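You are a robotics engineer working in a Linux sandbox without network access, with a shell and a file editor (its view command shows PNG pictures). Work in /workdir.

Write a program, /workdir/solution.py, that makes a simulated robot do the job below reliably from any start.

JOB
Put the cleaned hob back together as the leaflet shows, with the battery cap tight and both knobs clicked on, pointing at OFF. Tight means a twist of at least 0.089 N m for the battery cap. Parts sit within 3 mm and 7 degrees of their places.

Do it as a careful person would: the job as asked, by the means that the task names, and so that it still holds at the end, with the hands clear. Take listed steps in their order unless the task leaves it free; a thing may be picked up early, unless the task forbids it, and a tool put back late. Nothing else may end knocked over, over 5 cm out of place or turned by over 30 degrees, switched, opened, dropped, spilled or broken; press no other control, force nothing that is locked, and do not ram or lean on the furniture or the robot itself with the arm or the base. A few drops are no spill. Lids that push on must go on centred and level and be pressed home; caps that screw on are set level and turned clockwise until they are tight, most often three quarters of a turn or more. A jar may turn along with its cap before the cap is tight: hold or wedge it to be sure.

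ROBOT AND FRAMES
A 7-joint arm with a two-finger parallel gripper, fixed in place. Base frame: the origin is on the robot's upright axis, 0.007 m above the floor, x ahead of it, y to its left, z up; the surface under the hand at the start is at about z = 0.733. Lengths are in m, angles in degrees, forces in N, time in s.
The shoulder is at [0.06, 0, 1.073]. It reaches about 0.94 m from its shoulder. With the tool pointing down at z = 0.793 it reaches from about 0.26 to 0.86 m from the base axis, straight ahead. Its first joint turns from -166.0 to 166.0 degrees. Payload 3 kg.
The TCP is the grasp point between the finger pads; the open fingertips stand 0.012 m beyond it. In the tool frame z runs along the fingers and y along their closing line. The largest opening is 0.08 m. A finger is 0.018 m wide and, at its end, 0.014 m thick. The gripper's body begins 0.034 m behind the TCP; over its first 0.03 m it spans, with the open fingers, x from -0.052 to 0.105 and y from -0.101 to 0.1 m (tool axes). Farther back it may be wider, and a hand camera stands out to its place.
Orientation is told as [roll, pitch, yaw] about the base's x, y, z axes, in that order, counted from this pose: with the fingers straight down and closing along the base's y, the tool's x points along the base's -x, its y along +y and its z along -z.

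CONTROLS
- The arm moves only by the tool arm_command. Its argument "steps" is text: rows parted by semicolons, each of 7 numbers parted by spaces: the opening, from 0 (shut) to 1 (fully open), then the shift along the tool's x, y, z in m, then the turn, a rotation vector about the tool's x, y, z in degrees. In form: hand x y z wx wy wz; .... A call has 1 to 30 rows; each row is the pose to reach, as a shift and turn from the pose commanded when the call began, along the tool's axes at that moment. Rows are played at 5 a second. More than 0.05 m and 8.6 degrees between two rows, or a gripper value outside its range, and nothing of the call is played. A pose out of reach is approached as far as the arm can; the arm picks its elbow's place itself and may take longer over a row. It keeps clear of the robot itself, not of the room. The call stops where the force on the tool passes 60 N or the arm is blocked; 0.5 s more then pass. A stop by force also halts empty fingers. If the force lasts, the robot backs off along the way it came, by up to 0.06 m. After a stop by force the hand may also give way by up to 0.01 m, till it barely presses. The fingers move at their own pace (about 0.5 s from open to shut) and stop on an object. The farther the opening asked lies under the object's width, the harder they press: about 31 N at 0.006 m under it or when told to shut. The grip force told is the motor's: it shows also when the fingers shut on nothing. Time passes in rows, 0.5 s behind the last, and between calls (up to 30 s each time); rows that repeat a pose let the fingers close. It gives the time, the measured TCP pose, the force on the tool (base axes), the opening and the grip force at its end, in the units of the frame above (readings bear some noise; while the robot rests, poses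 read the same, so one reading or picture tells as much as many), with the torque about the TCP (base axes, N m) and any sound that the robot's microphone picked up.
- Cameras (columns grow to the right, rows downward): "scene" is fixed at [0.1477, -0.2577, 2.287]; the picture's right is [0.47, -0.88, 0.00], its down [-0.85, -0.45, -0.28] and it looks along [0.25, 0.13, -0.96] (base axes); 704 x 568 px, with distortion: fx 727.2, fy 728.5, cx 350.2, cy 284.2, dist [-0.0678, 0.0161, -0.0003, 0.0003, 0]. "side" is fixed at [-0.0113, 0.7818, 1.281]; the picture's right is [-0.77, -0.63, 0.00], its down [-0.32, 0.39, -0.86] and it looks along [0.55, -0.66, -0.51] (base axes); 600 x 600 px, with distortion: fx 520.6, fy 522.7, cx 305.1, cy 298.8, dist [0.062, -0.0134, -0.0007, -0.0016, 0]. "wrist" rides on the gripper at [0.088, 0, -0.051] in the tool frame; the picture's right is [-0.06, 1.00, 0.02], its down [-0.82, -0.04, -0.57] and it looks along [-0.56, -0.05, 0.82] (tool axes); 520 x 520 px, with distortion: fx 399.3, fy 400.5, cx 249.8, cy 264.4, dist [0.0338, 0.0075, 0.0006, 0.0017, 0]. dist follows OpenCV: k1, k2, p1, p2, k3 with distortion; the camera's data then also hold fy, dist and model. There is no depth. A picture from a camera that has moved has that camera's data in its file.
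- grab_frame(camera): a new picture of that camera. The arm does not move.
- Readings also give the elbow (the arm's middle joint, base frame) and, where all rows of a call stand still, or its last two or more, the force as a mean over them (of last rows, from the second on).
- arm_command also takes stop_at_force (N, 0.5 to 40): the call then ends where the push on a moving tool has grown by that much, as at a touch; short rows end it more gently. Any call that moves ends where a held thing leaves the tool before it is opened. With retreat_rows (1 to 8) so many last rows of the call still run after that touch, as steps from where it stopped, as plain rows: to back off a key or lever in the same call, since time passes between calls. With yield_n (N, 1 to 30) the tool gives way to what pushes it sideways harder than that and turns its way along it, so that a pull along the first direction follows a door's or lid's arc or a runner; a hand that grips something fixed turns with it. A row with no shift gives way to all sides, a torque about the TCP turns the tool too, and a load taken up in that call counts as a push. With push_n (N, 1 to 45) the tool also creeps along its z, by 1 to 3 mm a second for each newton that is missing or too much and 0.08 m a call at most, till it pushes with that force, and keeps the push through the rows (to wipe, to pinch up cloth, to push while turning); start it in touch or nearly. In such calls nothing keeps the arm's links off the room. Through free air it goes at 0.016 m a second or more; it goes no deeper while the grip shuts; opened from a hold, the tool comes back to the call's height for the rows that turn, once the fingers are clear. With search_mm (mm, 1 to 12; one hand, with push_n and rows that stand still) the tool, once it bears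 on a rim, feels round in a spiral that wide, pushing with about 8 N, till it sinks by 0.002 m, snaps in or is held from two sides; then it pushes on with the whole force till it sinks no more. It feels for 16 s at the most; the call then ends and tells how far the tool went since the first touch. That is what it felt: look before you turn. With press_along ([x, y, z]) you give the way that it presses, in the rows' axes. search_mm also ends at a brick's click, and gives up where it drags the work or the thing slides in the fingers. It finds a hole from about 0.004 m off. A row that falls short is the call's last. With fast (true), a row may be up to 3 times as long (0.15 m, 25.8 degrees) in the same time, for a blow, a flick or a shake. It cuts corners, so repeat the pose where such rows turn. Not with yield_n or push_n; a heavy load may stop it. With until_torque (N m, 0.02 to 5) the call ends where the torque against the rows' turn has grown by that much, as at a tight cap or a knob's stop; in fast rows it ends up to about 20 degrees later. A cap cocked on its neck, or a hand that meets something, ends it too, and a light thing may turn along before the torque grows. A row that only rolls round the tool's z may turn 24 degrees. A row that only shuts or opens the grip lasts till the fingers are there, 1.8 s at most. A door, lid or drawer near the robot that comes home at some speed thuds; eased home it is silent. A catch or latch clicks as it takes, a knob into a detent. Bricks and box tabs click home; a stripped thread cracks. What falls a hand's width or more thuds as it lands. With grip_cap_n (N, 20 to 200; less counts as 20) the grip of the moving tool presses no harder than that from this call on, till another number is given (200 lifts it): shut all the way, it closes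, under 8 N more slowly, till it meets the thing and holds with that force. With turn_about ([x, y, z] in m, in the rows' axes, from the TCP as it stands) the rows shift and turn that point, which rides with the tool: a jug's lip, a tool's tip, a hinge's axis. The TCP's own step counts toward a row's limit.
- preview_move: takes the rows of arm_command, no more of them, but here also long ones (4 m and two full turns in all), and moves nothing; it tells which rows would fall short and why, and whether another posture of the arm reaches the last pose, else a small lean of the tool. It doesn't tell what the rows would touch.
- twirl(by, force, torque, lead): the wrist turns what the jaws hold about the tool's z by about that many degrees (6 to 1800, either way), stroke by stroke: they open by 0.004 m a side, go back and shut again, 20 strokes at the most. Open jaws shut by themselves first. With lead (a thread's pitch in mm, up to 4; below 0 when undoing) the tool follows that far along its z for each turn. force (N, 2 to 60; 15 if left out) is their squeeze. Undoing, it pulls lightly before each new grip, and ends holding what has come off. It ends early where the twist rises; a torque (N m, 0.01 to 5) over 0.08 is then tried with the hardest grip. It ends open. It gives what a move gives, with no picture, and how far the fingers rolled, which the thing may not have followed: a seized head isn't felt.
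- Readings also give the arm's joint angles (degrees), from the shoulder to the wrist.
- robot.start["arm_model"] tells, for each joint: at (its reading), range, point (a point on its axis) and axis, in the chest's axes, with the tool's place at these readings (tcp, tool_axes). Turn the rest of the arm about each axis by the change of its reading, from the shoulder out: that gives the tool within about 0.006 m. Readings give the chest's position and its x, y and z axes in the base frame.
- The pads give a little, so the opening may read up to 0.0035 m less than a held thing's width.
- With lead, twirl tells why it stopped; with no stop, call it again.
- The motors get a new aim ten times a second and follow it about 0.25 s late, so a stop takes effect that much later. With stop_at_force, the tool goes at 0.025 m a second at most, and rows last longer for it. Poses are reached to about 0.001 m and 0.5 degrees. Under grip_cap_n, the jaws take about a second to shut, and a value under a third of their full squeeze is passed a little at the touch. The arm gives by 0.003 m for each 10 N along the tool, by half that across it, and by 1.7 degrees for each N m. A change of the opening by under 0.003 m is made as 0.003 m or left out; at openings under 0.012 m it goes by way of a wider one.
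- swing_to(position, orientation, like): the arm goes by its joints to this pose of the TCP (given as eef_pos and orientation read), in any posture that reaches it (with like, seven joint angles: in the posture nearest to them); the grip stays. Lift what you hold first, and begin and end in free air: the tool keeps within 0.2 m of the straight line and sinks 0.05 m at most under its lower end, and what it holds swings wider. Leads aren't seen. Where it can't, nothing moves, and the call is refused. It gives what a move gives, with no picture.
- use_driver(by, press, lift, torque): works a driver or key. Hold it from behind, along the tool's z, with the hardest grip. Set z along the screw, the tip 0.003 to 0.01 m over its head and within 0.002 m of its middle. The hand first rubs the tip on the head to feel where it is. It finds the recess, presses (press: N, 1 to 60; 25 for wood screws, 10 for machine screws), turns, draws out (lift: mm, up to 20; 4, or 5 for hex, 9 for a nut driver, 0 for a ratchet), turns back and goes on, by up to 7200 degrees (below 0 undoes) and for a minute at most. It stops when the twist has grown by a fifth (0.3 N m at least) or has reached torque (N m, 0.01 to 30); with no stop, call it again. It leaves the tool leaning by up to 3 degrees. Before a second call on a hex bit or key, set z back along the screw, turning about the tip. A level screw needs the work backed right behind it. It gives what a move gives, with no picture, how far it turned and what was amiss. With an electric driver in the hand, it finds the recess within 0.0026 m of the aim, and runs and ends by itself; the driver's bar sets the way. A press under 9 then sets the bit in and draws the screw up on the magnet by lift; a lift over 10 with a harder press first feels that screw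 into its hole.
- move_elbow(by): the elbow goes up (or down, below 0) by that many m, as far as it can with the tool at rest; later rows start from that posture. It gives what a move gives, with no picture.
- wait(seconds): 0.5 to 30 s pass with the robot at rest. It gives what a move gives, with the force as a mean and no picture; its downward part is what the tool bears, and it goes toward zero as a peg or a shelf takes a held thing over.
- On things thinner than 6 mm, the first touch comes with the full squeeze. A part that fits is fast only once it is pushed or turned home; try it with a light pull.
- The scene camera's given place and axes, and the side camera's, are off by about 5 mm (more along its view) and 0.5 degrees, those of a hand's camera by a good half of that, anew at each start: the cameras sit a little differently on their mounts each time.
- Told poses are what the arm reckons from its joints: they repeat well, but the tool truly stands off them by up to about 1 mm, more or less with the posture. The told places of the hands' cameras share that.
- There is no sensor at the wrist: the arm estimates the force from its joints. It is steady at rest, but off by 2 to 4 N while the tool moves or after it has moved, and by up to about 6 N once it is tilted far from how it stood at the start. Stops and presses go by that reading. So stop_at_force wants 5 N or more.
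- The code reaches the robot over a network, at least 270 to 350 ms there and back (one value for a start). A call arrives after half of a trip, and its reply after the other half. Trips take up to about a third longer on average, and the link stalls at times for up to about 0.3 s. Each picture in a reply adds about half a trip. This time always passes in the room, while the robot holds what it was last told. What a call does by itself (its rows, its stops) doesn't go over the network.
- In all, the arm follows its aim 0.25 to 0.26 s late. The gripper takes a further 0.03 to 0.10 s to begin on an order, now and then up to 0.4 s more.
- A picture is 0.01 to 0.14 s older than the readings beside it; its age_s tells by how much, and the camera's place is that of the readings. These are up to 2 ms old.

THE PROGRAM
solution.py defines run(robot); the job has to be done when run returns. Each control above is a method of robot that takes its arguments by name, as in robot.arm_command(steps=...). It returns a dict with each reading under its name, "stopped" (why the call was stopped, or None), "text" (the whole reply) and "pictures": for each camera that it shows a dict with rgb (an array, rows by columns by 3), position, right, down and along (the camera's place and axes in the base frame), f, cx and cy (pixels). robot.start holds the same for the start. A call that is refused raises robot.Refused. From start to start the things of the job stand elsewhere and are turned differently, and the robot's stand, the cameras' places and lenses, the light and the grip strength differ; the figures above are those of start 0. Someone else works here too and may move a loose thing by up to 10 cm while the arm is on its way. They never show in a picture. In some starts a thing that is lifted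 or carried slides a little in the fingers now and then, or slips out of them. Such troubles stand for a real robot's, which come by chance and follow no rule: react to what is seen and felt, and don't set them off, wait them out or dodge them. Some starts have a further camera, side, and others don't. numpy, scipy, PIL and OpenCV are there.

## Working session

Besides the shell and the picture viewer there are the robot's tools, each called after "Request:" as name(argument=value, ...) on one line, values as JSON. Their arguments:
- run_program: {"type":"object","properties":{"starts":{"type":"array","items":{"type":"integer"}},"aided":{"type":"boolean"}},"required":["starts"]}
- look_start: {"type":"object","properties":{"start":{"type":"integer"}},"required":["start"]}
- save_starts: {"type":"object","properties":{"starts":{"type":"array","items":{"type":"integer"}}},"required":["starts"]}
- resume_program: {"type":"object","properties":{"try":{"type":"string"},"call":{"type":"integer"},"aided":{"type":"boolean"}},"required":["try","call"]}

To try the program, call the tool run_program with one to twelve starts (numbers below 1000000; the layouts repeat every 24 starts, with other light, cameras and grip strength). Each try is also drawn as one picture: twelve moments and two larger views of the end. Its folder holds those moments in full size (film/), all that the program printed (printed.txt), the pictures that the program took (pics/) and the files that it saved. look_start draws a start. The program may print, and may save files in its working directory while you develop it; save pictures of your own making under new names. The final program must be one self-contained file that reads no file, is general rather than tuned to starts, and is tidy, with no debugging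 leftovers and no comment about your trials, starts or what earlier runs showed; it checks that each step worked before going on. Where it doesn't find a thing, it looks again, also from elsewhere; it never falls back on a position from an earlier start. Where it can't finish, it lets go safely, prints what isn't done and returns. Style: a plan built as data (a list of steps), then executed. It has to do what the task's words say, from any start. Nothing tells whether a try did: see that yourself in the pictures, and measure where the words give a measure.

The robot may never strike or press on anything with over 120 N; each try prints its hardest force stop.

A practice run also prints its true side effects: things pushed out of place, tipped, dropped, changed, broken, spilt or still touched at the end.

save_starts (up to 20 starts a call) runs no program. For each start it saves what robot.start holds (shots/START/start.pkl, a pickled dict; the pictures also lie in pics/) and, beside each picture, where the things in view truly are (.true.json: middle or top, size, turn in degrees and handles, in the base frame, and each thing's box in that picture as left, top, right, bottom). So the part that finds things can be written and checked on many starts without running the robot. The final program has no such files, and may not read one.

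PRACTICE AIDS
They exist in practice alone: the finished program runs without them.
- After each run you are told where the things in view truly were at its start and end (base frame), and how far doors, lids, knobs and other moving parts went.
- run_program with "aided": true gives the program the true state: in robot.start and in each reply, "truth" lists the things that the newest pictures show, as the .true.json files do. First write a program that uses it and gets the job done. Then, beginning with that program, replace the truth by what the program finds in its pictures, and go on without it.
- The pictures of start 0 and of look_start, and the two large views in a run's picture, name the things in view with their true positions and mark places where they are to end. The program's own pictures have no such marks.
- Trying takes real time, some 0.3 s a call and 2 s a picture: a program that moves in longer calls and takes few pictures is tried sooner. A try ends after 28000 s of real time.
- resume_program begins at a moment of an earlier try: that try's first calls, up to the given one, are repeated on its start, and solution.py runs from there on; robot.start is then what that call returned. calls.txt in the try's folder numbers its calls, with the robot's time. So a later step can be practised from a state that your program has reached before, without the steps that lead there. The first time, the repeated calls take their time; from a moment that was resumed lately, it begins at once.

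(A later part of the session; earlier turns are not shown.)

```bash
cd /workdir && cat src/head.py src/geo.py src/arm.py
```

```text
import collections
import contextlib
import copy
import dataclasses
import functools
import itertools
import re

import cv2
import numpy as np
from scipy import fft, ndimage
from scipy.optimize import least_squares
from scipy.spatial.transform import Rotation

# ---------------------------------------------------------------- geometry

DOWN = np.diag([-1.0, 1.0, -1.0])
UP = np.array([0.0, 0.0, 1.0])


def turn(axis, degrees):
    return Rotation.from_euler(axis, degrees, degrees=True).as_matrix()


def rotvec(vector):
    return Rotation.from_rotvec(vector).as_matrix()


def unit(v):
    return v / np.maximum(np.linalg.norm(v, axis=-1, keepdims=True), 1e-12)


def squared(v):
    return np.einsum("...k,...k->...", v, v)


def wrap(degrees, period=360.0):
    return (degrees + period / 2) % period - period / 2


def heading(v):
    return float(np.degrees(np.arctan2(v[1], v[0])))


def apart(a, b):
    """Level distance between two points."""
    return float(np.hypot(a[0] - b[0], a[1] - b[1]))


class Pose:
    """A rigid placement: position p and axes R (as columns)."""

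    def __init__(self, p=(0, 0, 0), R=np.eye(3)):
        self.p, self.R = np.array(p, float), np.array(R, float)

    def __matmul__(self, other):
        return Pose(self.p + self.R @ other.p, self.R @ other.R)

    def __call__(self, points):
        return np.asarray(points, float) @ self.R.T + self.p

    def inverse(self):
        return Pose(-self.R.T @ self.p, self.R.T)

    def shifted(self, by):
        return Pose(self.p + by, self.R)

    def at_height(self, z):
        return Pose([self.p[0], self.p[1], z], self.R)

    @property
    def yaw(self):
        return heading(self.R[:, 0])

    @property
    def tilt(self):
        return float(np.degrees(np.arccos(np.clip(self.R[2, 2], -1, 1))))


def level(p, yaw=0.0):
    return Pose(p, turn("z", yaw))


class Tube:
    """An upright cylinder, hollow if it has a bore."""

    def __init__(self, radius, z0, z1, bore=0.0, at=(0, 0)):
        self.radius, self.bore, self.z, self.at = radius, bore, (z0, z1), np.array(at, float)

    def edges(self, eye):
        for r in filter(None, (self.radius, self.bore)):
            a = np.linspace(0, 2 * np.pi, int(np.clip(4 * r, 24, 120)), endpoint=False)
            for z in self.z:
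                yield (np.c_[self.at + r * np.c_[np.cos(a), np.sin(a)], np.full(len(a), z)],
                       np.c_[-np.sin(a), np.cos(a), 0 * a])
        to_eye = eye[:2] - self.at
        if np.hypot(*to_eye) > self.radius:
            for side in (-1, 1):
                a = np.arctan2(to_eye[1], to_eye[0]) + side * np.arccos(self.radius / np.hypot(*to_eye))
                foot = self.at + self.radius * np.array([np.cos(a), np.sin(a)])
                yield line([*foot, self.z[0]], [*foot, self.z[1]])

    def hides(self, eye, rays, far):
        t = np.sort((np.array(self.z) - eye[2]) / (rays[:, 2:] + 1e-12), axis=1).clip(0, far)
        start, flat = eye[:2] - self.at, rays[:, :2]
        nearest = np.clip(-(flat @ start) / ((flat ** 2).sum(1) + 1e-12), t[:, 0], t[:, 1])
        off = [np.linalg.norm(start + flat * s[:, None], axis=1) for s in (nearest, t[:, 0], t[:, 1])]
        return (t[:, 0] < t[:, 1]) & (off[0] < self.radius) & (np.maximum(off[1], off[2]) > self.bore)


class Block:
    """A box along the axes, between two opposite corners."""

    def __init__(self, a, b):
        self.corners = np.sort(np.array([a, b], float), axis=0)
        self.z = self.corners[:, 2]

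    def edges(self, eye):
        for axis, i, j in itertools.product(range(3), (0, 1), (0, 1)):
            ends = self.corners.copy()
            ends[:, axis - 1], ends[:, axis - 2] = self.corners[i, axis - 1], self.corners[j, axis - 2]
            yield line(*ends)

    def hides(self, eye, rays, far):
        t = (self.corners[:, None] - eye) / (rays + 1e-12)
        return t.min(0).max(1).clip(0, far) < t.max(0).min(1).clip(0, far)


def box(xs, ys, zs):
    return np.array(list(itertools.product(xs, ys, zs)), float)


def skin(boxes, step):
    """Points all over the faces of boxes that are given by their corners."""
    found = []
    for corners in boxes:
        low, high = corners.min(0), corners.max(0)
        points = box(*(np.linspace(a, b, int((b - a) / step) + 2) for a, b in zip(low, high)))
        found.append(points[((points == low) | (points == high)).any(1)])
    return np.vstack(found)


def circle(radius, z, n=24):
    a = np.linspace(0, 2 * np.pi, n, endpoint=False)
    return np.c_[radius * np.cos(a), radius * np.sin(a), np.full(n, z)]


def circles(radius, *heights):
    return np.vstack([circle(radius, z) for z in heights])


def line(a, b):
    """Points along a straight edge, with their tangents."""
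    a, b = np.array(a, float), np.array(b, float)
    length = np.linalg.norm(b - a)
    n = int(min(length / 1.5, 40))
    s = np.linspace(0, 1, n + 2)[1:-1, None]
    return a + s * (b - a), np.tile(unit(b - a), (n, 1))


def hidden(solids, eye, points, far=1e3):
    """Which lines of sight meet a solid, up to far times the points' distance."""
    result = np.zeros(len(points), bool)
    for solid in solids:
        result |= solid.hides(eye, points - eye, far)
    return result


def outline(solids, eye):
    """Points on the solids' silhouette, with the directions that lead out of it."""
    points, tangents = map(np.vstack, zip(*(edge for solid in solids for edge in solid.edges(eye))))
    across = unit(np.cross(points - eye, tangents))
    ahead, behind = (hidden(solids, eye, points + s * across) for s in (0.06, -0.06))
    keep = ahead != behind
    return points[keep], np.where(ahead[:, None], -across, across)[keep]


# ---------------------------------------------------------------- pictures

class View:
    """A picture with its camera; mount corrects the camera's told place."""

    def __init__(self, picture, mount=Pose()):
        self.rgb = np.asarray(picture["rgb"], np.float32)
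        self.smooth = cv2.GaussianBlur(self.rgb, (0, 0), 0.7)
        u, _, vt = np.linalg.svd(np.array([picture[k] for k in ("right", "down", "along")], float).T)
        self.told = Pose(picture["position"], u @ vt)
        self.pose = self.told @ mount
        self.focal = np.array([picture["f"], picture.get("fy", picture["f"])])
        self.middle = np.array([picture["cx"], picture["cy"]])
        self.dist = np.array(picture.get("dist", np.zeros(5)), float)
        self.free = np.pad(np.ones(np.subtract(self.rgb.shape[:2], 6), np.uint8), 3)
        self.screens = []

    def distort(self, xy):
        k1, k2, p1, p2, k3 = self.dist
        x, y = xy[..., 0], xy[..., 1]
        r2 = np.minimum(x * x + y * y, 2.0)
        radial = 1 + r2 * (k1 + r2 * (k2 + r2 * k3))
        return np.stack([x * radial + 2 * p1 * x * y + p2 * (r2 + 2 * x * x),
                         y * radial + p1 * (r2 + 2 * y * y) + 2 * p2 * x * y], -1)

    def project(self, points, pose=None):
        local = (pose or self.pose).inverse()(points)
        xy = np.where(local[..., 2:] > 1e-3, local[..., :2] / np.maximum(local[..., 2:], 1e-3), 9.0)
        return self.distort(xy.clip(-9, 9)) * self.focal + self.middle

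    def on_level(self, pixels, z):
        """Where the pixels' lines of sight meet the height z."""
        seen = (np.asarray(pixels, float) - self.middle) / self.focal
        xy = seen
        for _ in range(6):
            xy = xy + seen - self.distort(xy)
        rays = np.concatenate([xy, np.ones_like(xy[..., :1])], -1) @ self.pose.R.T
        return self.pose.p + rays * (z - self.pose.p[2]) / np.minimum(rays[..., 2:], -1e-3)

    def colours(self, pixels):
        pixels = np.asarray(pixels, np.float32)
        grid = pixels if pixels.ndim == 3 else pixels[None]
        found = cv2.remap(self.smooth, grid, None, cv2.INTER_LINEAR, borderMode=cv2.BORDER_REPLICATE)
        return found.reshape(*pixels.shape[:-1], 3)

    def shows(self, pixels):
        """Which pixels lie in the picture and clear of the robot."""
        rows, columns = self.free.shape
        u, v = np.rint(pixels[..., 0]).astype(int), np.rint(pixels[..., 1]).astype(int)
        return self.free[v.clip(0, rows - 1), u.clip(0, columns - 1)] > 0

    def behind(self, *bodies):
        """This view without what the convex bodies, given by their corners, cover."""
        view = copy.copy(self)
        view.free = self.free.copy()
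        for corners in bodies:
            points = (corners[:, None] + np.linspace(0, 1, 9)[:, None, None, None] * (corners - corners[:, None]))
            local = self.pose.inverse()(points.reshape(-1, 3))
            local = local[np.abs(local[:, :2]).max(1) < 5 * local[:, 2]]
            if len(local):
                hull = cv2.convexHull(np.rint(self.project(local, Pose())).astype(np.int32))
                cv2.polylines(cv2.fillConvexPoly(view.free, hull, 0), [hull], True, 0, 9)
        return view

    def past(self, screens):
        """This view with things, as (solids, pose), that hide what lies beyond them."""
        view = copy.copy(self)
        view.screens = self.screens + screens
        return view

    def find_edges(self, pixels, normals, reach):
        """The offset along each normal of the clearest edge nearby, and its contrast."""
        s = np.arange(-reach - 1.5, reach + 1.6, 0.5)
        along = normals[:, ::-1] * [1, -1]
        profile = sum(self.colours((pixels + k * along)[:, None] + s[:, None] * normals[:, None])
                      for k in (-1, 0, 1)) / 3
        slope = np.linalg.norm(profile[:, 4:] - profile[:, :-4], axis=2)
        s = s[2:-2]
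        peak = (slope[:, 1:-1] >= slope[:, 2:]) & (slope[:, 1:-1] >= slope[:, :-2])
        merit = peak * slope[:, 1:-1] * (1 - 0.5 * (s[1:-1] / reach) ** 2)
        best, each = merit.argmax(1), np.arange(len(pixels))
        a, b, c = (slope[each, best + k] for k in range(3))
        return s[best + 1] + np.clip(0.25 * (a - c) / (a - 2 * b + c - 1e-6), -0.5, 0.5), b * peak[each, best]
# ---------------------------------------------------------------- the arm

SHOULDER = np.array([0.06, 0.0, 1.073])
UPPER_ARM, FOREARM, FOREARM_KINK = 0.3266, 0.3928, 12.1
FOLDED, STRETCHED = 0.16, UPPER_ARM + FOREARM
FULL_GAP = 0.08
TWIST_MIDDLE, TWIST_RANGE = 45.0, 152.0
HAND = [box(*spans) / 1000 for spans in (
    ((-20, 20), (-102, 102), (-100, -34)), ((-52, -28), (-17, 17), (-83, -45)), ((75, 114), (-20, 20), (-78, -42)),
    ((30, 85), (-20, 20), (-95, -65)), ((-62, 44), (-62, 44), (-160, -100)))]


def azimuth(p):
    return heading(np.asarray(p) - SHOULDER)


def around(angle, radius, z):
    return np.r_[SHOULDER[:2] + turn("z", angle)[:2, 0] * radius, z]


def facing(yaw, pitch=0.0, roll=0.0):
    """Tool axes; a pitch above 0 raises the camera's side of the hand."""
    return turn("z", yaw) @ turn("x", roll) @ turn("y", pitch) @ DOWN


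def unfold(tool):
    """A tool pose as position, lean and yaw, with the yaw on the wrist's own branch."""
    axis = np.cross(-UP, tool.R[:, 2])
    lean = unit(axis) * np.arctan2(np.linalg.norm(axis), -tool.R[2, 2])
    middle = azimuth(tool.p) + TWIST_MIDDLE
    yaw = middle + wrap(Pose(R=rotvec(-lean) @ tool.R @ DOWN).yaw - middle)
    return np.r_[tool.p, np.degrees(lean[:2]), yaw]


def fold(numbers):
    return Pose(numbers[:3], rotvec(np.radians([*numbers[3:5], 0])) @ facing(numbers[5]))


def twist(tool):
    return unfold(tool)[5] - azimuth(tool.p)


def wrist(tool):
    """Where the forearm ends."""
    z = tool.R[:, 2]
    to_flange = tool.p - 0.207 * z - SHOULDER
    return SHOULDER + to_flange - 0.088 * unit(to_flange - z * (to_flange @ z))


def slack(tool):
    """How much farther the arm could stretch or fold at this tool pose."""
    span = np.linalg.norm(wrist(tool) - SHOULDER)
    return min(STRETCHED - span, span - FOLDED)


def cramped(tool):
    """Whether the arm, with its elbow on top, has to fold up or wring its wrist to lean the tool like this."""
    x, _, z = tool.R.T
    if z[2] < -0.95:
        return False
    to_wrist = wrist(tool) - SHOULDER
    span = np.linalg.norm(to_wrist)
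    bend = np.arccos(min((span ** 2 + FOREARM ** 2 - UPPER_ARM ** 2) / (2 * span * FOREARM), 1))
    dip = np.degrees(bend - np.arcsin(to_wrist[2] / span)) + FOREARM_KINK
    forearm, _, over_forearm = turn("yz", [dip, heading(to_wrist)]).T
    link = unit(forearm - z * (forearm @ z))
    last_joint = twist(tool) + wrap(heading([-x @ link, np.cross(link, x) @ z]) - twist(tool))
    return span < 0.225 or z @ over_forearm > -0.2 or abs(last_joint - TWIST_MIDDLE) > TWIST_RANGE


def fingers(gap):
    """The fingers as boxes in the tool frame."""
    pieces = ((0.009, 0.0135, -0.007, 0.012), (0.01, 0.021, -0.014, -0.007), (0.011, 0.027, -0.036, -0.014))
    return [box((-half, half), (side * gap / 2, side * (gap / 2 + thick)), z)
            for half, thick, *z in pieces for side in (-1, 1)]


class Setback(Exception):
    """Something didn't go as it should."""


class Arm:
    """Moves the tool through poses given in the base frame."""

    def __init__(self, robot):
        self.robot, self.reading, self.gap = robot, robot.start, FULL_GAP
        self.aim = self.pose
        self.sounds = []

    @property
    def pose(self):
        return Pose(self.reading["eef_pos"], turn("xyz", self.reading["orientation"]) @ DOWN)

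    @property
    def force(self):
        return np.array(self.reading["contact_force"])

    @property
    def opening(self):
        return self.reading["opening"]

    def told(self, words):
        return words in self.reading["text"]

    def call(self, control, **arguments):
        try:
            self.reading = {**self.reading, **getattr(self.robot, control)(**arguments)}
        except self.robot.Refused as refusal:
            raise Setback(f"{control} was refused: {refusal}") from refusal
        self.sounds += re.findall(r"\w+", " ".join(re.findall("heard:(.*)", self.reading["text"])))
        return self.reading

    def play(self, poses, **options):
        """One call through the poses; tells whether it ran to its end."""
        rows = []
        for pose in poses:
            change = self.aim.inverse() @ pose
            row = (self.gap / FULL_GAP, *change.p, *Rotation.from_matrix(change.R).as_rotvec(degrees=True))
            rows.append(" ".join(f"{value:.5f}" for value in row))
        if self.call("arm_command", steps=";".join(rows), **options)["stopped"] or self.told("out of reach"):
            self.aim = self.pose
            return False
        self.aim = poses[-1]
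        miss = self.aim.inverse() @ self.pose
        if np.linalg.norm(miss.p) < 0.004 and self.force[2] < 3 and np.linalg.norm(self.force) < 7:
            # The commanded pose is never told, so its estimate is drawn toward the readings.
            self.aim = self.aim @ Pose(0.6 * miss.p, rotvec(0.3 * Rotation.from_matrix(miss.R).as_rotvec()))
        return True

    def move(self, *goals, step=0.04, **options):
        """Goes through the goals in straight lines; tells whether it arrived."""
        poses, here = [], unfold(self.aim)
        for goal in map(unfold, goals):
            way = goal - here
            n = int(max(np.linalg.norm(way[:3]) / step, (np.hypot(*way[3:5]) + abs(way[5])) / 7.5)) + 1
            poses += [fold(here + way * k / n) for k in range(1, n + 1)]
            here = goal
        return all(self.play(poses[k:k + 22], **options) for k in range(0, len(poses), 22))

    def grip(self, gap):
        self.gap = float(np.clip(gap, 0, FULL_GAP))
        self.play([self.aim] * 2)
        return self.opening

    def swing(self, goal):
        """Goes by the joints, through free air, into the posture with the elbow on top."""
        self.call("swing_to", position=goal.p.tolist(),
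                  orientation=Rotation.from_matrix(goal.R @ DOWN).as_euler("xyz", degrees=True).tolist(),
                  like=[azimuth(wrist(goal)), 10, 0, 110, 0, 50, float(-twist(goal))])
        self.aim = self.pose
```

```bash
cd /workdir && cat src/parts.py src/find.py
```

```text
# ---------------------------------------------------------------- the parts, in mm at full size

# Ranges of log red/green and log blue/green against the hob's white, and of log brightness against the ground.
PAINTS = {"black": ((-0.15, -0.17, -9), (0.15, 0.13, -0.3)), "grey": ((-0.08, -0.1, -0.4), (0.08, 0.1, 9)),
          "white": ((-0.16, -0.08, -0.15), (0.08, 0.2, 9)), "blue": ((-9, 0.08, -9), (0.06, 9, 0.2)),
          "brass": ((0.04, -9, -1.2), (0.45, -0.33, 9)), "green": ((-9, -0.6, -9), (0.04, -0.13, 0.3)),
          "red": ((0.55, -0.7, -9), (9, 9, 9))}
ALL_ROUND, SQUARELY = range(0, 360, 5), range(0, 360, 90)
TOPPLING = (0, 25, 50, 72)


@dataclasses.dataclass(eq=False)
class Hold:
    """A way to pinch a part."""
    width: float
    tips: float             # the fingertips' height over the part's underside
    spare: float = 5        # room beside each open finger
    at: tuple = (0, 0)      # the pinch's offset from the part's axis, across and along the closing line
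    yaws: tuple = ALL_ROUND
    roll: float = 0
    cost: float = 0

    def fits(self, scale):
        return self.width * scale < FULL_GAP - 0.0045

    def gap(self, scale, spare=None):
        return min(self.width * scale + (spare or self.spare) / 500, FULL_GAP)

    def tool(self, scale, yaw, pitch):
        """The tool's pose in the part's frame."""
        sin, cos = np.sin(np.radians(pitch)), np.cos(np.radians(pitch))
        over_tips = np.array([max(0.012 * sin - 0.009 * cos, 0), 0, 0.012 * cos + 0.009 * abs(sin)])
        place = np.array([*self.at, self.tips]) * scale + turn("x", self.roll) @ over_tips
        return Pose(turn("z", yaw) @ place, facing(yaw, pitch, self.roll))


@dataclasses.dataclass(eq=False)
class Kind:
    """One kind of part. Its origin is the middle of its underside."""
    name: str
    radius: float
    layers: list            # groups of solids that stand out from each other in a picture; the body is first
    rims: list              # round edges seen from above: (radius, height)
    paints: list            # (colour, points on the surface); the main one is first
    holds: list
    entry: float            # how high over its seat it can first meet something
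    mark: tuple = None      # what shows its turn: (points, 1 if light or -1 if dark)
    period: int = 0         # the turn after which it looks the same; 0 if it is round
    droop: float = 0        # how far it sags in the pinch, in degrees
    sink: float = 0         # how far it slides into its seat by itself, where the fingers can't follow
    nests: bool = False     # whether its seat is in the part beneath
    waist: float = 0        # the height at which it is pinched when it has fallen over
    leans: tuple = ()       # the tilts at which it may then be let go, best first; from 90 on it stays lying

    @property
    def solids(self):
        return [solid for layer in self.layers for solid in layer]

    @property
    def height(self):
        return max(solid.z[1] for solid in self.solids)

    @property
    def hull(self):
        return np.vstack([circle(self.radius, z) for z in (0, self.height)])

    @property
    def plain_layers(self):
        return self.layers[:1] if self.mark else self.layers

    def edges(self):
        return np.vstack([points for solid in self.layers[0] for points, _ in solid.edges(UP)])

    @property
    def middle(self):
        return self.height / 2 * UP

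    def flipped(self, pose, scale):
        """The pose upside down, with much the same outline."""
        return pose @ Pose(sum(self.solids[0].z) * scale * UP, turn("y", 180))

    def attitudes(self):
        """Axes in which it may come to rest after a fall, so close together that its outline differs little."""
        step = 360 / np.hypot(self.radius, self.height / 2) ** 0.9
        for tilt in np.arange(0, 135 if self.height > self.radius else 3.1 * step, step):
            for toward in np.linspace(0, 360, 1 + int(360 * np.sin(np.radians(tilt)) / step), endpoint=False):
                for yaw in np.arange(0, min(self.period, 180), 1.3 * step) if self.angular else [0]:
                    yield turn("zyz", [yaw - toward, tilt, toward])

    @property
    def angular(self):
        return any(isinstance(solid, Block) for solid in self.layers[0])


def bowl(name, hole):
    wall = [Tube(72, 12, 13.3, 70), Tube(70.5, 8, 12, 66), Tube(67.5, 1, 8, 63), Tube(64, 0, 1.3, hole)]
    return Kind(name, 72, [wall], rims=[(72, 13), (hole, 5)],
                paints=[("blue", circle(hole + 6, 1.3)), ("blue", circle(68, 12))],
                holds=[Hold(3.6, 6, at=(0, -68.3 * side), roll=14 * side) for side in (-1, 1)], entry=65, droop=17)


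def head(name, radius):
    collar, notch = radius - 14.5, Block((-4.3, -radius, 14), (4.3, 8.2 - radius, 14.1))
    body = [Tube(radius + 0.7, 0, 13), Tube(collar, 13, 19, collar - 2.5)]
    beside_notch = [yaw for yaw in ALL_ROUND if abs(wrap(yaw, 180)) >= 30]
    return Kind(name, radius, [body, [Tube(9.15, 14, 14.1)], [Tube(9.15, -0.1, 0)], [notch]],
                rims=[(radius, 13), (9.15, 13)],
                paints=[("grey", circles(radius - 5, 0, 14)), ("grey", circle(collar - 1, 19))],
                holds=[Hold(2 * radius, 2.5, yaws=beside_notch), Hold(2 * collar, 14.7, 4, cost=60)], entry=23,
                mark=(box((-2, 0, 2), (2 - radius, 5 - radius), (14,)), -1), period=360, waist=6.5, leans=TOPPLING)


def ring(name, radius):
    wall, top = (Tube(radius, z, 11.6, radius - 4.5) for z in (0, 11.5))
    return Kind(name, radius, [[wall], [top]], rims=[(radius, 13), (radius - 4.5, 13)],
                paints=[("brass", circle(radius - 2.2, 11.6))],
                holds=[Hold(2 * radius, 2), Hold(2 * radius, 6, 3, cost=30)], entry=8, nests=True,
                waist=6, leans=TOPPLING)


def cap(name, radius):
    return Kind(name, radius, [[Tube(radius, 7, 14.6), Tube(radius - 8.5, 0, 7)]], rims=[(radius, 13)],
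                paints=[("black", circles(radius - 2.5, 7, 14.6)), ("black", circle(9, 14.6))],
                holds=[Hold(2 * radius, 2.5), Hold(2 * radius, 8, 3, cost=30)], entry=5, sink=5,
                waist=11, leans=TOPPLING)


def support():
    solids = [Tube(3.75, 0, 21, at=at) for at in itertools.product((-LEG, LEG), repeat=2)]
    side = [((-87.75, 81.25, 20.5), (87.75, 87.75, 29.5)), ((-3.25, 28.5, 47.7), (3.25, 87.5, 56.8)),
            ((-3.25, 78.5, 29), (3.25, 87.5, 48))]
    solids += [Block(*level((0, 0, 0), yaw)(corners)) for yaw in SQUARELY for corners in side]
    return Kind("pan support", 124, [solids], rims=[], paints=[], entry=8, period=90,
                holds=[Hold(6.5, 41, 8, at=(x, 0), yaws=SQUARELY) for x in (-40, 40)])


def knob():
    body = [Tube(17.9, 0, 8.4), Block((-5.3, -16.5, 7), (5.3, 16.5, 25.7))]
    stripe = box((0,), (6, 9, 12), (25.8,))
    return Kind("knob", 18, [body, [Block((-1.8, 3, 25.7), (1.8, 15, 25.8))]], rims=[(18, 5)],
                paints=[("black", circles(14, 0, 8.4)), ("white", stripe)],
                holds=[Hold(33, 10, yaws=(0, 180)), Hold(36, 1.5, cost=20), Hold(10.6, 16, yaws=(90, 270), cost=30)],
                entry=13, mark=(stripe, 1), period=360, waist=7, leans=(0, 20, 30, 40, 126))


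def battery():
    return Kind("battery", 7, [[Tube(6.9, 0, 48.7)]], rims=[(7, 48)], entry=26, sink=18,
                paints=[("green", circle(7, 9)), ("white", circle(3, 48.7))],
                holds=[Hold(14, 26, 8), Hold(14, 37, 5, cost=30)], waist=33, leans=(0, 90))


def battery_cap():
    return Kind("battery cap", 15, [[Tube(15, 0, 23.2)], [Tube(12, -0.1, 0)]], rims=[(15, 23)], entry=13, sink=2.5,
                paints=[("red", np.vstack([circle(11, 23.2), circle(15.1, 12)]))],
                holds=[Hold(30, 3), Hold(30, 9, cost=15)], waist=14, leans=(0, 20, 90))


WIDE_BOWL, NARROW_BOWL = bowl("wide-holed drip bowl", 40.7), bowl("narrow-holed drip bowl", 32.7)
LARGE_HEAD, SMALL_HEAD = head("large burner head", 38.3), head("small burner head", 30.3)
LARGE_RING, SMALL_RING = ring("large flame ring", 29.5), ring("small flame ring", 21.5)
LARGE_CAP, SMALL_CAP = cap("large burner cap", 29.6), cap("small burner cap", 21.7)
BATTERY, BATTERY_CAP, KNOB, SUPPORT = battery(), battery_cap(), knob(), support()
# ---------------------------------------------------------------- finding the parts

def usual_colour(views, pose, scale, points, solids=()):
    """The median colour of a shape's points, where they are in sight."""
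    seen = []
    for view in views:
        pixels = view.project(pose(points * scale))
        shown = view.shows(pixels) & ~hidden(solids, pose.inverse()(view.pose.p) / scale, points, far=0.998)
        seen.extend(view.colours(pixels)[shown])
    return np.median(seen, axis=0) + 6 if len(seen) > 2 else None


def showing(views, point):
    """The views that show a point, nearest first."""
    return sorted((view for view in views if view.shows(view.project(point))),
                  key=lambda view: np.linalg.norm(view.pose.p - point))


def turned_to_mark(views, kind, pose, scale):
    """The pose turned about the part's axis till its mark, if it has one, lies where the views show it."""
    if not kind.mark:
        return pose
    points, sign = kind.mark
    turns = turn("z", np.arange(0, 360, 3))
    places = pose(np.einsum("aij,nj->ani", turns, points) * scale)
    score = np.zeros(len(turns))
    for view in views:
        if pose.inverse()(view.pose.p)[2] > kind.height * scale:
            pixels = view.project(places)
            blue = np.log(view.colours(pixels)[..., 2] + 10)
            score += sign * ((blue - np.median(blue)) * view.shows(pixels)).mean(1)
    return pose @ Pose(R=turns[score.argmax()])


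def paint_errors(views, kind, pose, scale, white, ground):
    """Tells for each of a part's colours how far from it the views are."""
    for paint, points in kind.paints:
        colour = usual_colour(views, pose, scale, points, kind.solids)
        if colour is None or ground is None:
            yield 1.0
            continue
        # Where it is overexposed, a colour loses the light's cast.
        red, green, blue = np.log(colour / [white, white if colour.max() < 250 else np.ones(3)]).T
        tones = np.c_[red - green, blue - green, np.full(2, np.log(colour[1] / ground[1]))]
        yield np.abs(tones - np.clip(tones, *PAINTS[paint])).sum(1).min()


class Finder:
    """Finds parts that stand upright on a level patch, in a set of views."""

    def __init__(self, views, low, high, floor, scale, white):
        self.views, self.floor, self.scale, self.white = views, floor, scale, white
        self.grid = Grid(low, high, 1.5 * scale)
        self.fields = {}

    def field(self, height):
        """The edges that the views agree on at a height in mm over the floor."""
        if height not in self.fields:
            total, count = np.zeros(self.grid.shape, np.complex64), np.full(self.grid.shape, 0.5, np.float32)
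            for view in self.views:
                window, image, shown = self.grid.picture(view, self.floor + height * self.scale)
                total[window] += grain(image) * shown
                count[window] += shown
            self.fields[height] = total / count
        return self.fields[height]

    def match(self, height, points, normals, blur):
        """How well the edges follow an outline, for each place of its middle."""
        half = int(np.abs(points[:, :2]).max() / 1.5) + 6
        kernel = np.zeros((2 * half + 1,) * 2, np.complex64)
        columns, rows = np.rint(points[:, :2] / 1.5).astype(int).T + half
        np.add.at(kernel, (rows, columns), (normals[:, :2] @ [1, 1j]) ** 2 / len(points))
        return sum(cv2.filter2D(part(self.field(height)), -1, cv2.GaussianBlur(part(kernel), (0, 0), blur))
                   for part in (np.real, np.imag))

    def candidates(self, kind):
        if kind.rims:
            yaws = [0]
            scores = [sum(self.match(z, circle(r, 0, 200), circle(1, 0, 200), 0.5) for r, z in kind.rims)]
        else:
            yaws = range(0, kind.period, 3)
            points, normals = outline(kind.solids, 1e4 * UP + 1)
            frame = points[:, 2] < kind.middle[2] + 2
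            scores = [self.match(23, points[frame] @ turn("z", -yaw), normals[frame] @ turn("z", -yaw), 1.5) for yaw in yaws]
        best = np.argmax(scores, axis=0)
        return [level([*self.grid.xy[cell], self.floor], yaws[best[cell]])
                for cell in zip(*peaks(np.max(scores, axis=0), 0.05, 15, 25 if kind.paints else 5))]

    def find(self, kind):
        """The fits of all parts of this kind, best first."""
        found = []
        for pose in self.candidates(kind):
            views = showing(self.views, pose.p)[:4]
            pose = turned_to_mark(views, kind, pose, self.scale)
            ground = usual_colour(views, pose, self.scale, circle(kind.radius + 12, 0), kind.solids)
            if all(paints_match(views, kind, pose, self.scale, self.white, ground)):
                result = best_fit(views, kind.layers, pose, self.scale, [2, 2, 0, 0, 0, 5 * bool(kind.period)], 6)
                if result.support > 0.56:
                    found.append(result)
        found.sort(key=lambda result: -result.support)
        return [a for k, a in enumerate(found) if all(apart(a.pose.p, b.pose.p) > 0.02 for b in found[:k])]


def askew_candidates(views, kind, centre, heights, scale):
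    """Poses in any attitude, near a point, whose outline follows the views' edges; best first."""
    half = (kind.radius + 90) * scale
    grid = Grid(centre - half, centre + half * 0.999, half / 72)
    cells = np.dstack([grid.xy, np.zeros(grid.shape)])
    spectra = fft.fft2(np.array([[grain(view.colours(pixels)) * view.shows(pixels) for view in views
                                  for pixels in [view.project(cells + z * UP)]] for z in heights], np.complex64))
    spectra *= np.exp(-(4 * np.hypot(*np.meshgrid(*map(fft.fftfreq, grid.shape)))) ** 2)
    found = []
    for axes in kind.attitudes():
        pose = Pose(centre, axes) @ Pose(-kind.middle * scale)
        kernels = np.zeros(spectra.shape[1:], np.complex64)
        for view, kernel in zip(views, kernels):
            _, pixels, normals = traced(view, kind.plain_layers, pose, scale)
            points, beside = (view.on_level(pixels + k * normals[:, ::-1] * [1, -1], centre[2]) for k in (0, 1))
            np.add.at(kernel, grid.index(points), -(unit(beside - points) @ [1, 1j, 0]) ** 2 / max(len(points), 1))
        score = fft.fftshift(fft.ifft2(np.einsum("zvij,vij->zij", spectra, fft.fft2(kernels).conj())).real, (1, 2))
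        for row, column in zip(*peaks(score.max(0), 0, 11, 4)):
            middle = [*grid.xy[row, column], heights[score[:, row, column].argmax()]]
            found.append((score[:, row, column].max(), pose.shifted(middle - centre)))
    return [pose for _, pose in sorted(found, key=lambda pair: -pair[0])]


def find_askew(views, kind, centre, heights, scale, white, taken, rests):
    """The best fit of a part that rests anyhow near a point, but not at one of the taken places."""
    likely = (pose for pose in askew_candidates(views, kind, centre, heights, scale)
              if all(np.linalg.norm(pose.p - place) > 0.02 for place in taken)
              and next(paints_match(views, kind, pose, scale, white, 0.8 * white), True))
    results = []
    for pose in itertools.islice(likely, 9):
        pose = best_fit(views, kind.plain_layers, pose, scale, [4, 4, 4, 10, 10, 10]).pose
        twins = [best_fit(views, kind.layers, turned_to_mark(views, kind, twin, scale), scale, [3, 3, 3, 6, 6, 6])
                 for twin in (pose, kind.flipped(pose, scale))
                 if next(paints_match(views, kind, twin, scale, white, 0.8 * white), True)]
        twins = [twin for twin in twins if rests(twin.pose)]
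        results += sorted(twins, key=lambda twin: twin.points * (twin.support - 0.5 - twin.pose.tilt / 4000))[-1:]
    return max(results, key=lambda result: result.support, default=None)
```

```bash
cd /workdir && cat src/hobmodel.py src/fit.py src/room.py
```

```text
# ---------------------------------------------------------------- the hob, in mm at full size

USUAL_PLATE_HEIGHT = 0.81
BODY = Block((-220, -145, -70), (220, 145, 0))
LEFT_BURNER, RIGHT_BURNER = (-105, 40), (105, 40)
LEFT_SPINDLE, RIGHT_SPINDLE = (-105, -108), (105, -108)
BATTERY_TUBE = (0, -108)
SPARE_PLACES = [(-168, -100, 0), (168, -100, 0)]
LEG = 84.5
SOCKETS = [(x + i * LEG, y + j * LEG) for x, y in (LEFT_BURNER, RIGHT_BURNER) for i in (-1, 1) for j in (-1, 1)]
HOB_MARKS = ([Tube(9.3, 0, 4.8, 5.8, at) for at in SOCKETS] + [Tube(10.8, 0, 12, 0, BATTERY_TUBE)]
             + [Tube(2.85, 0, 14, 0, at) for at in (LEFT_SPINDLE, RIGHT_SPINDLE)]
             + [Tube(8.5, 5, 18, 0, at) for at in (LEFT_BURNER, RIGHT_BURNER)])
HOB_SOLIDS = [BODY, *HOB_MARKS, Tube(38.5, 0, 5, 0, LEFT_BURNER), Tube(30.5, 0, 5, 0, RIGHT_BURNER),
              Tube(3, 0, 27, 0, (-105, 6)), Tube(3, 0, 27, 0, (105, 14))]
# ---------------------------------------------------------------- fitting shapes to pictures

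def traced(view, layers, pose, scale):
    """The visible outline points of a shape's layers, with their pixels and picture normals."""
    eye = pose.inverse()(view.pose.p) / scale
    found = []
    for layer in layers:
        points, out = outline(layer, eye)
        others = [solid for other in layers if other is not layer for solid in other]
        clear = ~hidden(others, eye, points + 0.1 * out, far=0.996)
        found.append((points[clear], out[clear]))
    points, out = map(np.vstack, zip(*found))
    pixels = view.project(pose(points * scale))
    normals = unit(view.project(pose((points + 0.1 * out) * scale)) - pixels)
    shown = view.shows(pixels)
    for solids, place in view.screens:
        local = place.inverse()
        shown &= ~hidden(solids, local(view.pose.p) / scale, (local @ pose)(points * scale) / scale, far=0.987)
    return points[shown], pixels[shown], normals[shown]


def grain(image):
    """Edge directions as complex numbers at twice their angle, about 1 long at a clear edge."""
    logs = np.log(image + 12)
    slope = cv2.Sobel(logs, -1, 1, 0, scale=1 / 8) + 1j * cv2.Sobel(logs, -1, 0, 1, scale=1 / 8)
    doubled = (slope ** 2).sum(2)
    return doubled / (np.abs(doubled) + 0.07 ** 2)


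def best_shift(view, pixels, normals, reach):
    """The shift in pixels that lays an outline best on the picture's edges."""
    field = np.pad(grain(view.smooth), reach)
    total = np.zeros((2 * reach + 1,) * 2)
    for (u, v), (nx, ny) in zip(np.rint(pixels).astype(int), normals):
        total += (field[v:v + 2 * reach + 1, u:u + 2 * reach + 1] * complex(nx, -ny) ** 2).real
    return np.array(np.unravel_index(cv2.GaussianBlur(total, (0, 0), 1).argmax(), total.shape))[::-1] - reach


WIDE, NARROW = (6, 4, 3, 2, 2), (2, 2, 2)

Fit = collections.namedtuple("Fit", "pose scale mount support points latest")


def fit(views, layers, pose, scale, spread, search=0, mount=None, reaches=WIDE):
    """Fits a shape's outline to the views.

    spread tells how far these may be off: position (3, mm), turn (3, degrees), and then, if
    given, size (percent) and the camera's mount (3 mm, 3 degrees). Those at 0 are held.
    reaches tells for each round how many pixels from the outline an edge is looked for.
    The result's support is the share of the outline that lies on an edge; latest is that of the last view.
    """
    spread = np.pad(np.array(spread, float), (0, 13 - len(spread)))
    free = spread > 0

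    def state(x):
        change = np.zeros(13)
        change[free] = x * spread[free]
        return (Pose(pose.p + change[:3] / 1000, rotvec(np.radians(change[3:6])) @ pose.R),
                scale * (1 + change[6] / 100),
                mount and mount @ Pose(change[7:10] / 1000, rotvec(np.radians(change[10:]))))

    def misses(x, matches):
        where, size, fix = state(x)
        return np.concatenate([((view.project(where(points * size), fix and view.told @ fix) - edges)
                                * normals).sum(1) for view, points, edges, normals, _ in matches])

    x = np.zeros(free.sum())
    for round_, reach in enumerate(reaches):
        where, size, fix = state(x)
        matches = []
        for view in views:
            if fix:
                view.pose = view.told @ fix
            points, pixels, normals = traced(view, layers, where, size)
            if len(points) < 12:
                continue
            if search and round_ == 0:
                pixels = pixels + best_shift(view, pixels, normals, search)
            offsets, contrast = view.find_edges(pixels, normals, reach)
            matches.append((view, points, pixels + offsets[:, None] * normals, normals, contrast))
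        if not matches:
            return Fit(pose, scale, mount, 0.0, 0, 0.0)
        contrast = np.concatenate([match[-1] for match in matches])
        weights = np.clip((contrast - 5) / 30, 0, 1)

        def residuals(x):
            off = misses(x, matches) / (reach / 4)
            return np.r_[0.5 * weights * np.sign(off) * np.sqrt(np.log1p(off ** 2)), x]

        x = least_squares(residuals, x, max_nfev=12).x
    met = (np.abs(misses(x, matches)) < 1.0) & (contrast > 12)
    return Fit(*state(x), met.mean(), len(met), met[-len(matches[-1][1]):].mean())


def best_fit(views, layers, pose, scale, spread, search=0):
    """The best of the fits from the pose itself and of those that first search so many pixels around."""
    return max((fit(views, layers, pose, scale, spread, pixels, reaches=reaches)
                for pixels in {0, search} for reaches in (WIDE, NARROW)),
               key=lambda result: result.support)


# ---------------------------------------------------------------- finding the hob

class Grid:
    """Square cells over a level patch; rows run along y and columns along x."""

    def __init__(self, low, high, cell):
        self.low, self.cell = np.array(low[:2], float), cell
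        self.xy = np.stack(np.meshgrid(*(np.arange(low[k], high[k], cell) for k in (0, 1))), -1)
        self.shape = self.xy.shape[:2]

    def index(self, points):
        column, row = np.moveaxis(np.rint((points[..., :2] - self.low) / self.cell).astype(int), -1, 0)
        return row.clip(0, self.shape[0] - 1), column.clip(0, self.shape[1] - 1)

    def picture(self, view, z):
        """The view laid out on the height z: the window that it covers, its colours, the cells it shows."""
        corners = view.on_level(np.array([[0, 0], [0, 1], [1, 0], [1, 1]]) * view.free.shape[::-1], z)
        rows, columns = (np.arange(k.min(), k.max() + 1) for k in self.index(corners))
        nodes = np.stack(np.meshgrid(*(np.arange(k[0] - 4.5, k[-1] + 12, 8) for k in (columns, rows))), -1)
        pixels = view.project(np.dstack([self.low + nodes * self.cell, np.full(nodes.shape[:2], z)]))
        pixels = cv2.resize(pixels.astype(np.float32), None, fx=8, fy=8)[8:8 + len(rows), 8:8 + len(columns)]
        return (np.s_[rows[0]:rows[-1] + 1, columns[0]:columns[-1] + 1], view.colours(pixels),
                cv2.remap(view.free, pixels, None, cv2.INTER_NEAREST) > 0)


def peaks(score, least, spacing, most):
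    rows, columns = np.nonzero((score == ndimage.maximum_filter(score, spacing)) & (score > least))
    best = np.argsort(-score[rows, columns])[:most]
    return rows[best], columns[best]


def dark_spots(view, z):
    """Where the view shows dark round spots of a socket's size, taken to lie at the height z."""
    middle = view.on_level(view.middle, z)
    grid = Grid(middle - 0.36, middle + 0.36, 0.001)
    window, image, shown = grid.picture(view, z)
    light = cv2.GaussianBlur(np.log(image.mean(2) + 10), (0, 0), 1.0)

    def toward(angle, radius):
        return np.roll(light, (round(radius * np.sin(angle)), round(radius * np.cos(angle))), (0, 1))

    score = np.min([toward(a, 14) - toward(a, 7) for a in np.radians(np.arange(0, 360, 30))], axis=0)
    return grid.xy[window][peaks(score * shown, 0.2, 21, 14)] @ [1, 1j]


def find_hob(views):
    """The hob's rough pose and scale, from the pattern of its sockets and battery tube."""
    pattern = np.array([*SOCKETS, BATTERY_TUBE]) @ [1, 1j]
    spots = [dark_spots(view, USUAL_PLATE_HEIGHT) for view in views]
    pooled = np.concatenate(spots)
    best = None
    for a, b in (pair for seen in spots for pair in itertools.combinations(seen, 2)):
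        for m, n in itertools.permutations(pattern, 2):
            factor = (a - b) / (m - n)
            if abs(m - n) < 120 or not 0.00085 < abs(factor) < 0.00112:
                continue
            origin = a - factor * m
            off = np.abs(origin + factor * pattern[:, None] - pooled)
            met = off.min(1) < 0.012
            score = met.sum() + 0.1 * np.exp(-(off / 0.008) ** 2).sum()
            if met[-1] and met.sum() >= 7 and (best is None or score > best[0]):
                yaw = np.degrees(np.angle(factor))
                best = score, level([origin.real, origin.imag, USUAL_PLATE_HEIGHT], yaw), abs(factor)
    return best and best[1:]
# ---------------------------------------------------------------- keeping clear

TABLE_AREA = (-0.2, -0.95), (1.15, 1.0)
MARGIN_COSTS = {0: 1000, 2: 40, 4: 20, 8: 8, 14: 3}
HAND_SKIN = skin(HAND, 0.008)
FOREARM_SKIN = skin([box((-0.15, 0.04), (-0.11, 0.11), (-0.06, -0.06))], 0.012)


def raised_points(views, floor):
    """Points on whatever stands over the floor: where the views agree on a pattern at one height."""
    grid = Grid(*TABLE_AREA, 0.0025)
    best, sharp, heights = np.zeros((3, *grid.shape), np.float32)
    for z in floor + np.arange(0, 0.3, 0.004):
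        total = np.zeros((*grid.shape, 3), np.float32)
        own, count = np.zeros((2, *grid.shape), np.float32)
        for view in views:
            window, image, shown = grid.picture(view, z)
            logs = np.log(image + 12)
            pattern = logs - cv2.blur(logs, (5, 5))
            shown = cv2.erode(shown.astype(np.uint8), np.ones((7, 7)))
            pattern *= (shown / np.sqrt(cv2.blur(squared(pattern), (7, 7)) + 0.06 ** 2))[..., None]
            total[window] += pattern
            own[window] += squared(pattern)
            count[window] += shown
        agreement = (squared(total) - own) / (np.maximum(count * (count - 1), 6) + 1)
        wide = cv2.blur(agreement, (7, 7))
        better = wide > best
        best[better], sharp[better], heights[better] = wide[better], cv2.blur(agreement, (3, 3))[better], z
    keep = (best > 0.35) & (sharp > 0.55) & (heights > floor + 0.02)
    keep &= ndimage.uniform_filter(keep.astype(float), 25) > 0.09
    return np.c_[grid.xy[keep], heights[keep]]


def leaflet_points(points, floor):
    """The board that leans back from the robot, made whole, since its blank margins show no pattern."""
    points = points[squared(points[:, :2] - SHOULDER[:2]) < 0.96 ** 2]
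    if len(points) < 300:
        return points
    a, b, c = np.random.default_rng(0).choice(points, (3, 4000))
    normals = unit(np.cross(b - a, c - a))
    leaning = (np.abs(np.abs(normals[:, 2]) - 0.5) < 0.2) & ((a * normals)[:, :2].sum(1) * normals[:, 2] < 0)
    on = points[max((np.abs((points - p) @ n) < 0.005 for p, n in zip(a[leaning], normals[leaning])),
                    key=np.count_nonzero, default=[])]
    if len(on) < 300:
        return points
    for _ in range(3):
        middle = on.mean(0)
        normal = np.linalg.svd(on - middle, full_matrices=False)[2][2]
        along = unit(np.cross(UP, normal))
        on = on[np.argsort(on @ along)]
        stretch = np.cumsum(np.diff(on @ along, prepend=-9) > 0.012)
        on = on[stretch == np.bincount(stretch).argmax()]
    rise = np.cross(normal, along)
    left, right = (on[[0, -1]] - middle) @ along
    board = box(np.arange(left - 0.006, right + 0.006, 0.0014), np.arange(0, 0.3, 0.002) + floor - middle[2], (0,))
    return middle + board @ np.array([along, rise / rise[2], normal])


class Room:
    """The heights of all that stands on the table, for keeping the arm clear of it."""

    grid = Grid(*TABLE_AREA, 0.002)

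    def __init__(self, heights):
        self.widened = {}
        for margin in MARGIN_COSTS:
            disc = cv2.getStructuringElement(cv2.MORPH_ELLIPSE, (margin + 1,) * 2)
            self.widened[margin] = cv2.dilate(heights, disc)

    @classmethod
    def stamp(cls, heights, solids, pose, scale, radius):
        """Raises the heights to the tops of the solids."""
        rows, columns = cls.grid.index(pose.p + np.array([[-1], [1]]) * (radius * scale + 0.004))
        window = np.s_[rows[0]:rows[1], columns[0]:columns[1]]
        xy = cls.grid.xy[window].reshape(-1, 2)
        feet = level(pose.p, pose.yaw).inverse()(np.c_[xy, np.full(len(xy), pose.p[2])]) / scale
        for solid in solids:
            under = hidden([solid], 1e5 * UP, feet).reshape(heights[window].shape)
            heights[window] = np.maximum(heights[window], under * (pose.p[2] + solid.z[1] * scale))

    def overlap(self, points, margin):
        """How far the points would have to rise to pass all things at a margin in mm."""
        return (self.widened[margin][self.grid.index(points)] - points[:, 2]).max()

    @staticmethod
    def body(tool):
        return np.vstack([tool(HAND_SKIN), level(wrist(tool), azimuth(wrist(tool)))(FOREARM_SKIN)])

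    def cost(self, tool, finger_skin):
        """How awkward a tool pose is: 1000 or more where it can't be taken."""
        off_middle = abs(twist(tool) - TWIST_MIDDLE)
        if slack(tool) < 0 or off_middle > TWIST_RANGE:
            return 1000
        tips, body = tool(finger_skin), self.body(tool)
        cost = off_middle / 100 + 60 * max(1 - slack(tool) / 0.015, 0) ** 2 + 150 * cramped(tool)
        for margin, weight in MARGIN_COSTS.items():
            cost += weight * sum([self.overlap(tips, margin) > 0, self.overlap(body, margin) > -margin / 1000])
        return cost

    def route(self, start, goal, gap, load=None):
        """Poses that lead up, over and down to the goal. A load (points in the tool frame) is kept over bare ground."""
        carried = np.vstack(fingers(gap) + ([] if load is None else [load]))
        ends = np.array([[azimuth(t.p), apart(t.p, SHOULDER), t.p[2], *unfold(t)[3:]] for t in (start, goal)])
        detours = [np.minimum(ends, [np.inf, limit, *[np.inf] * 4]) for limit in (1.0, 0.72, 0.62, 0.5)]
        if load is not None:
            for radius, first, last in itertools.product(np.arange(0.3, 0.73, 0.06), (0, 0.3), (0.5, 0.8, 1)):
                detours.append(ends[0] + np.outer([first, last], ends[1] - ends[0]))
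                detours[-1][:, 1] = radius
        routes = []
        for detour in detours:
            stops = [ends[0], *detour, ends[1]]
            way = [row for a, b in zip(stops, stops[1:]) for row in np.linspace(
                a, b, int(np.ceil((np.abs(b - a) / [2.5, 0.02, 1, 5, 5, 6]).max())) + 1)[1:]]
            poses = [start] + [fold(np.r_[around(*row[:3]), row[3:]]) for row in way]
            height = 0.015 + max(t.p[2] + self.overlap(np.vstack([t(carried), self.body(t)]), 14) for t in poses)
            poses = [t.at_height(max(height, t.p[2])) for t in poses]
            short = min(slack(start), slack(goal), 0.01) - min(map(slack, poses))
            cost = height + 100 * max(short, 0) + 0.001 * len(poses) + 0.01 * sum(map(cramped, poses))
            if load is not None:
                cost += 0.005 * sum(np.ptp(self.widened[4][self.grid.index(t(load))]) > 0.008 for t in poses)
            routes.append((cost, poses + [goal]))
        return min(routes, key=lambda route: route[0])[1]
```

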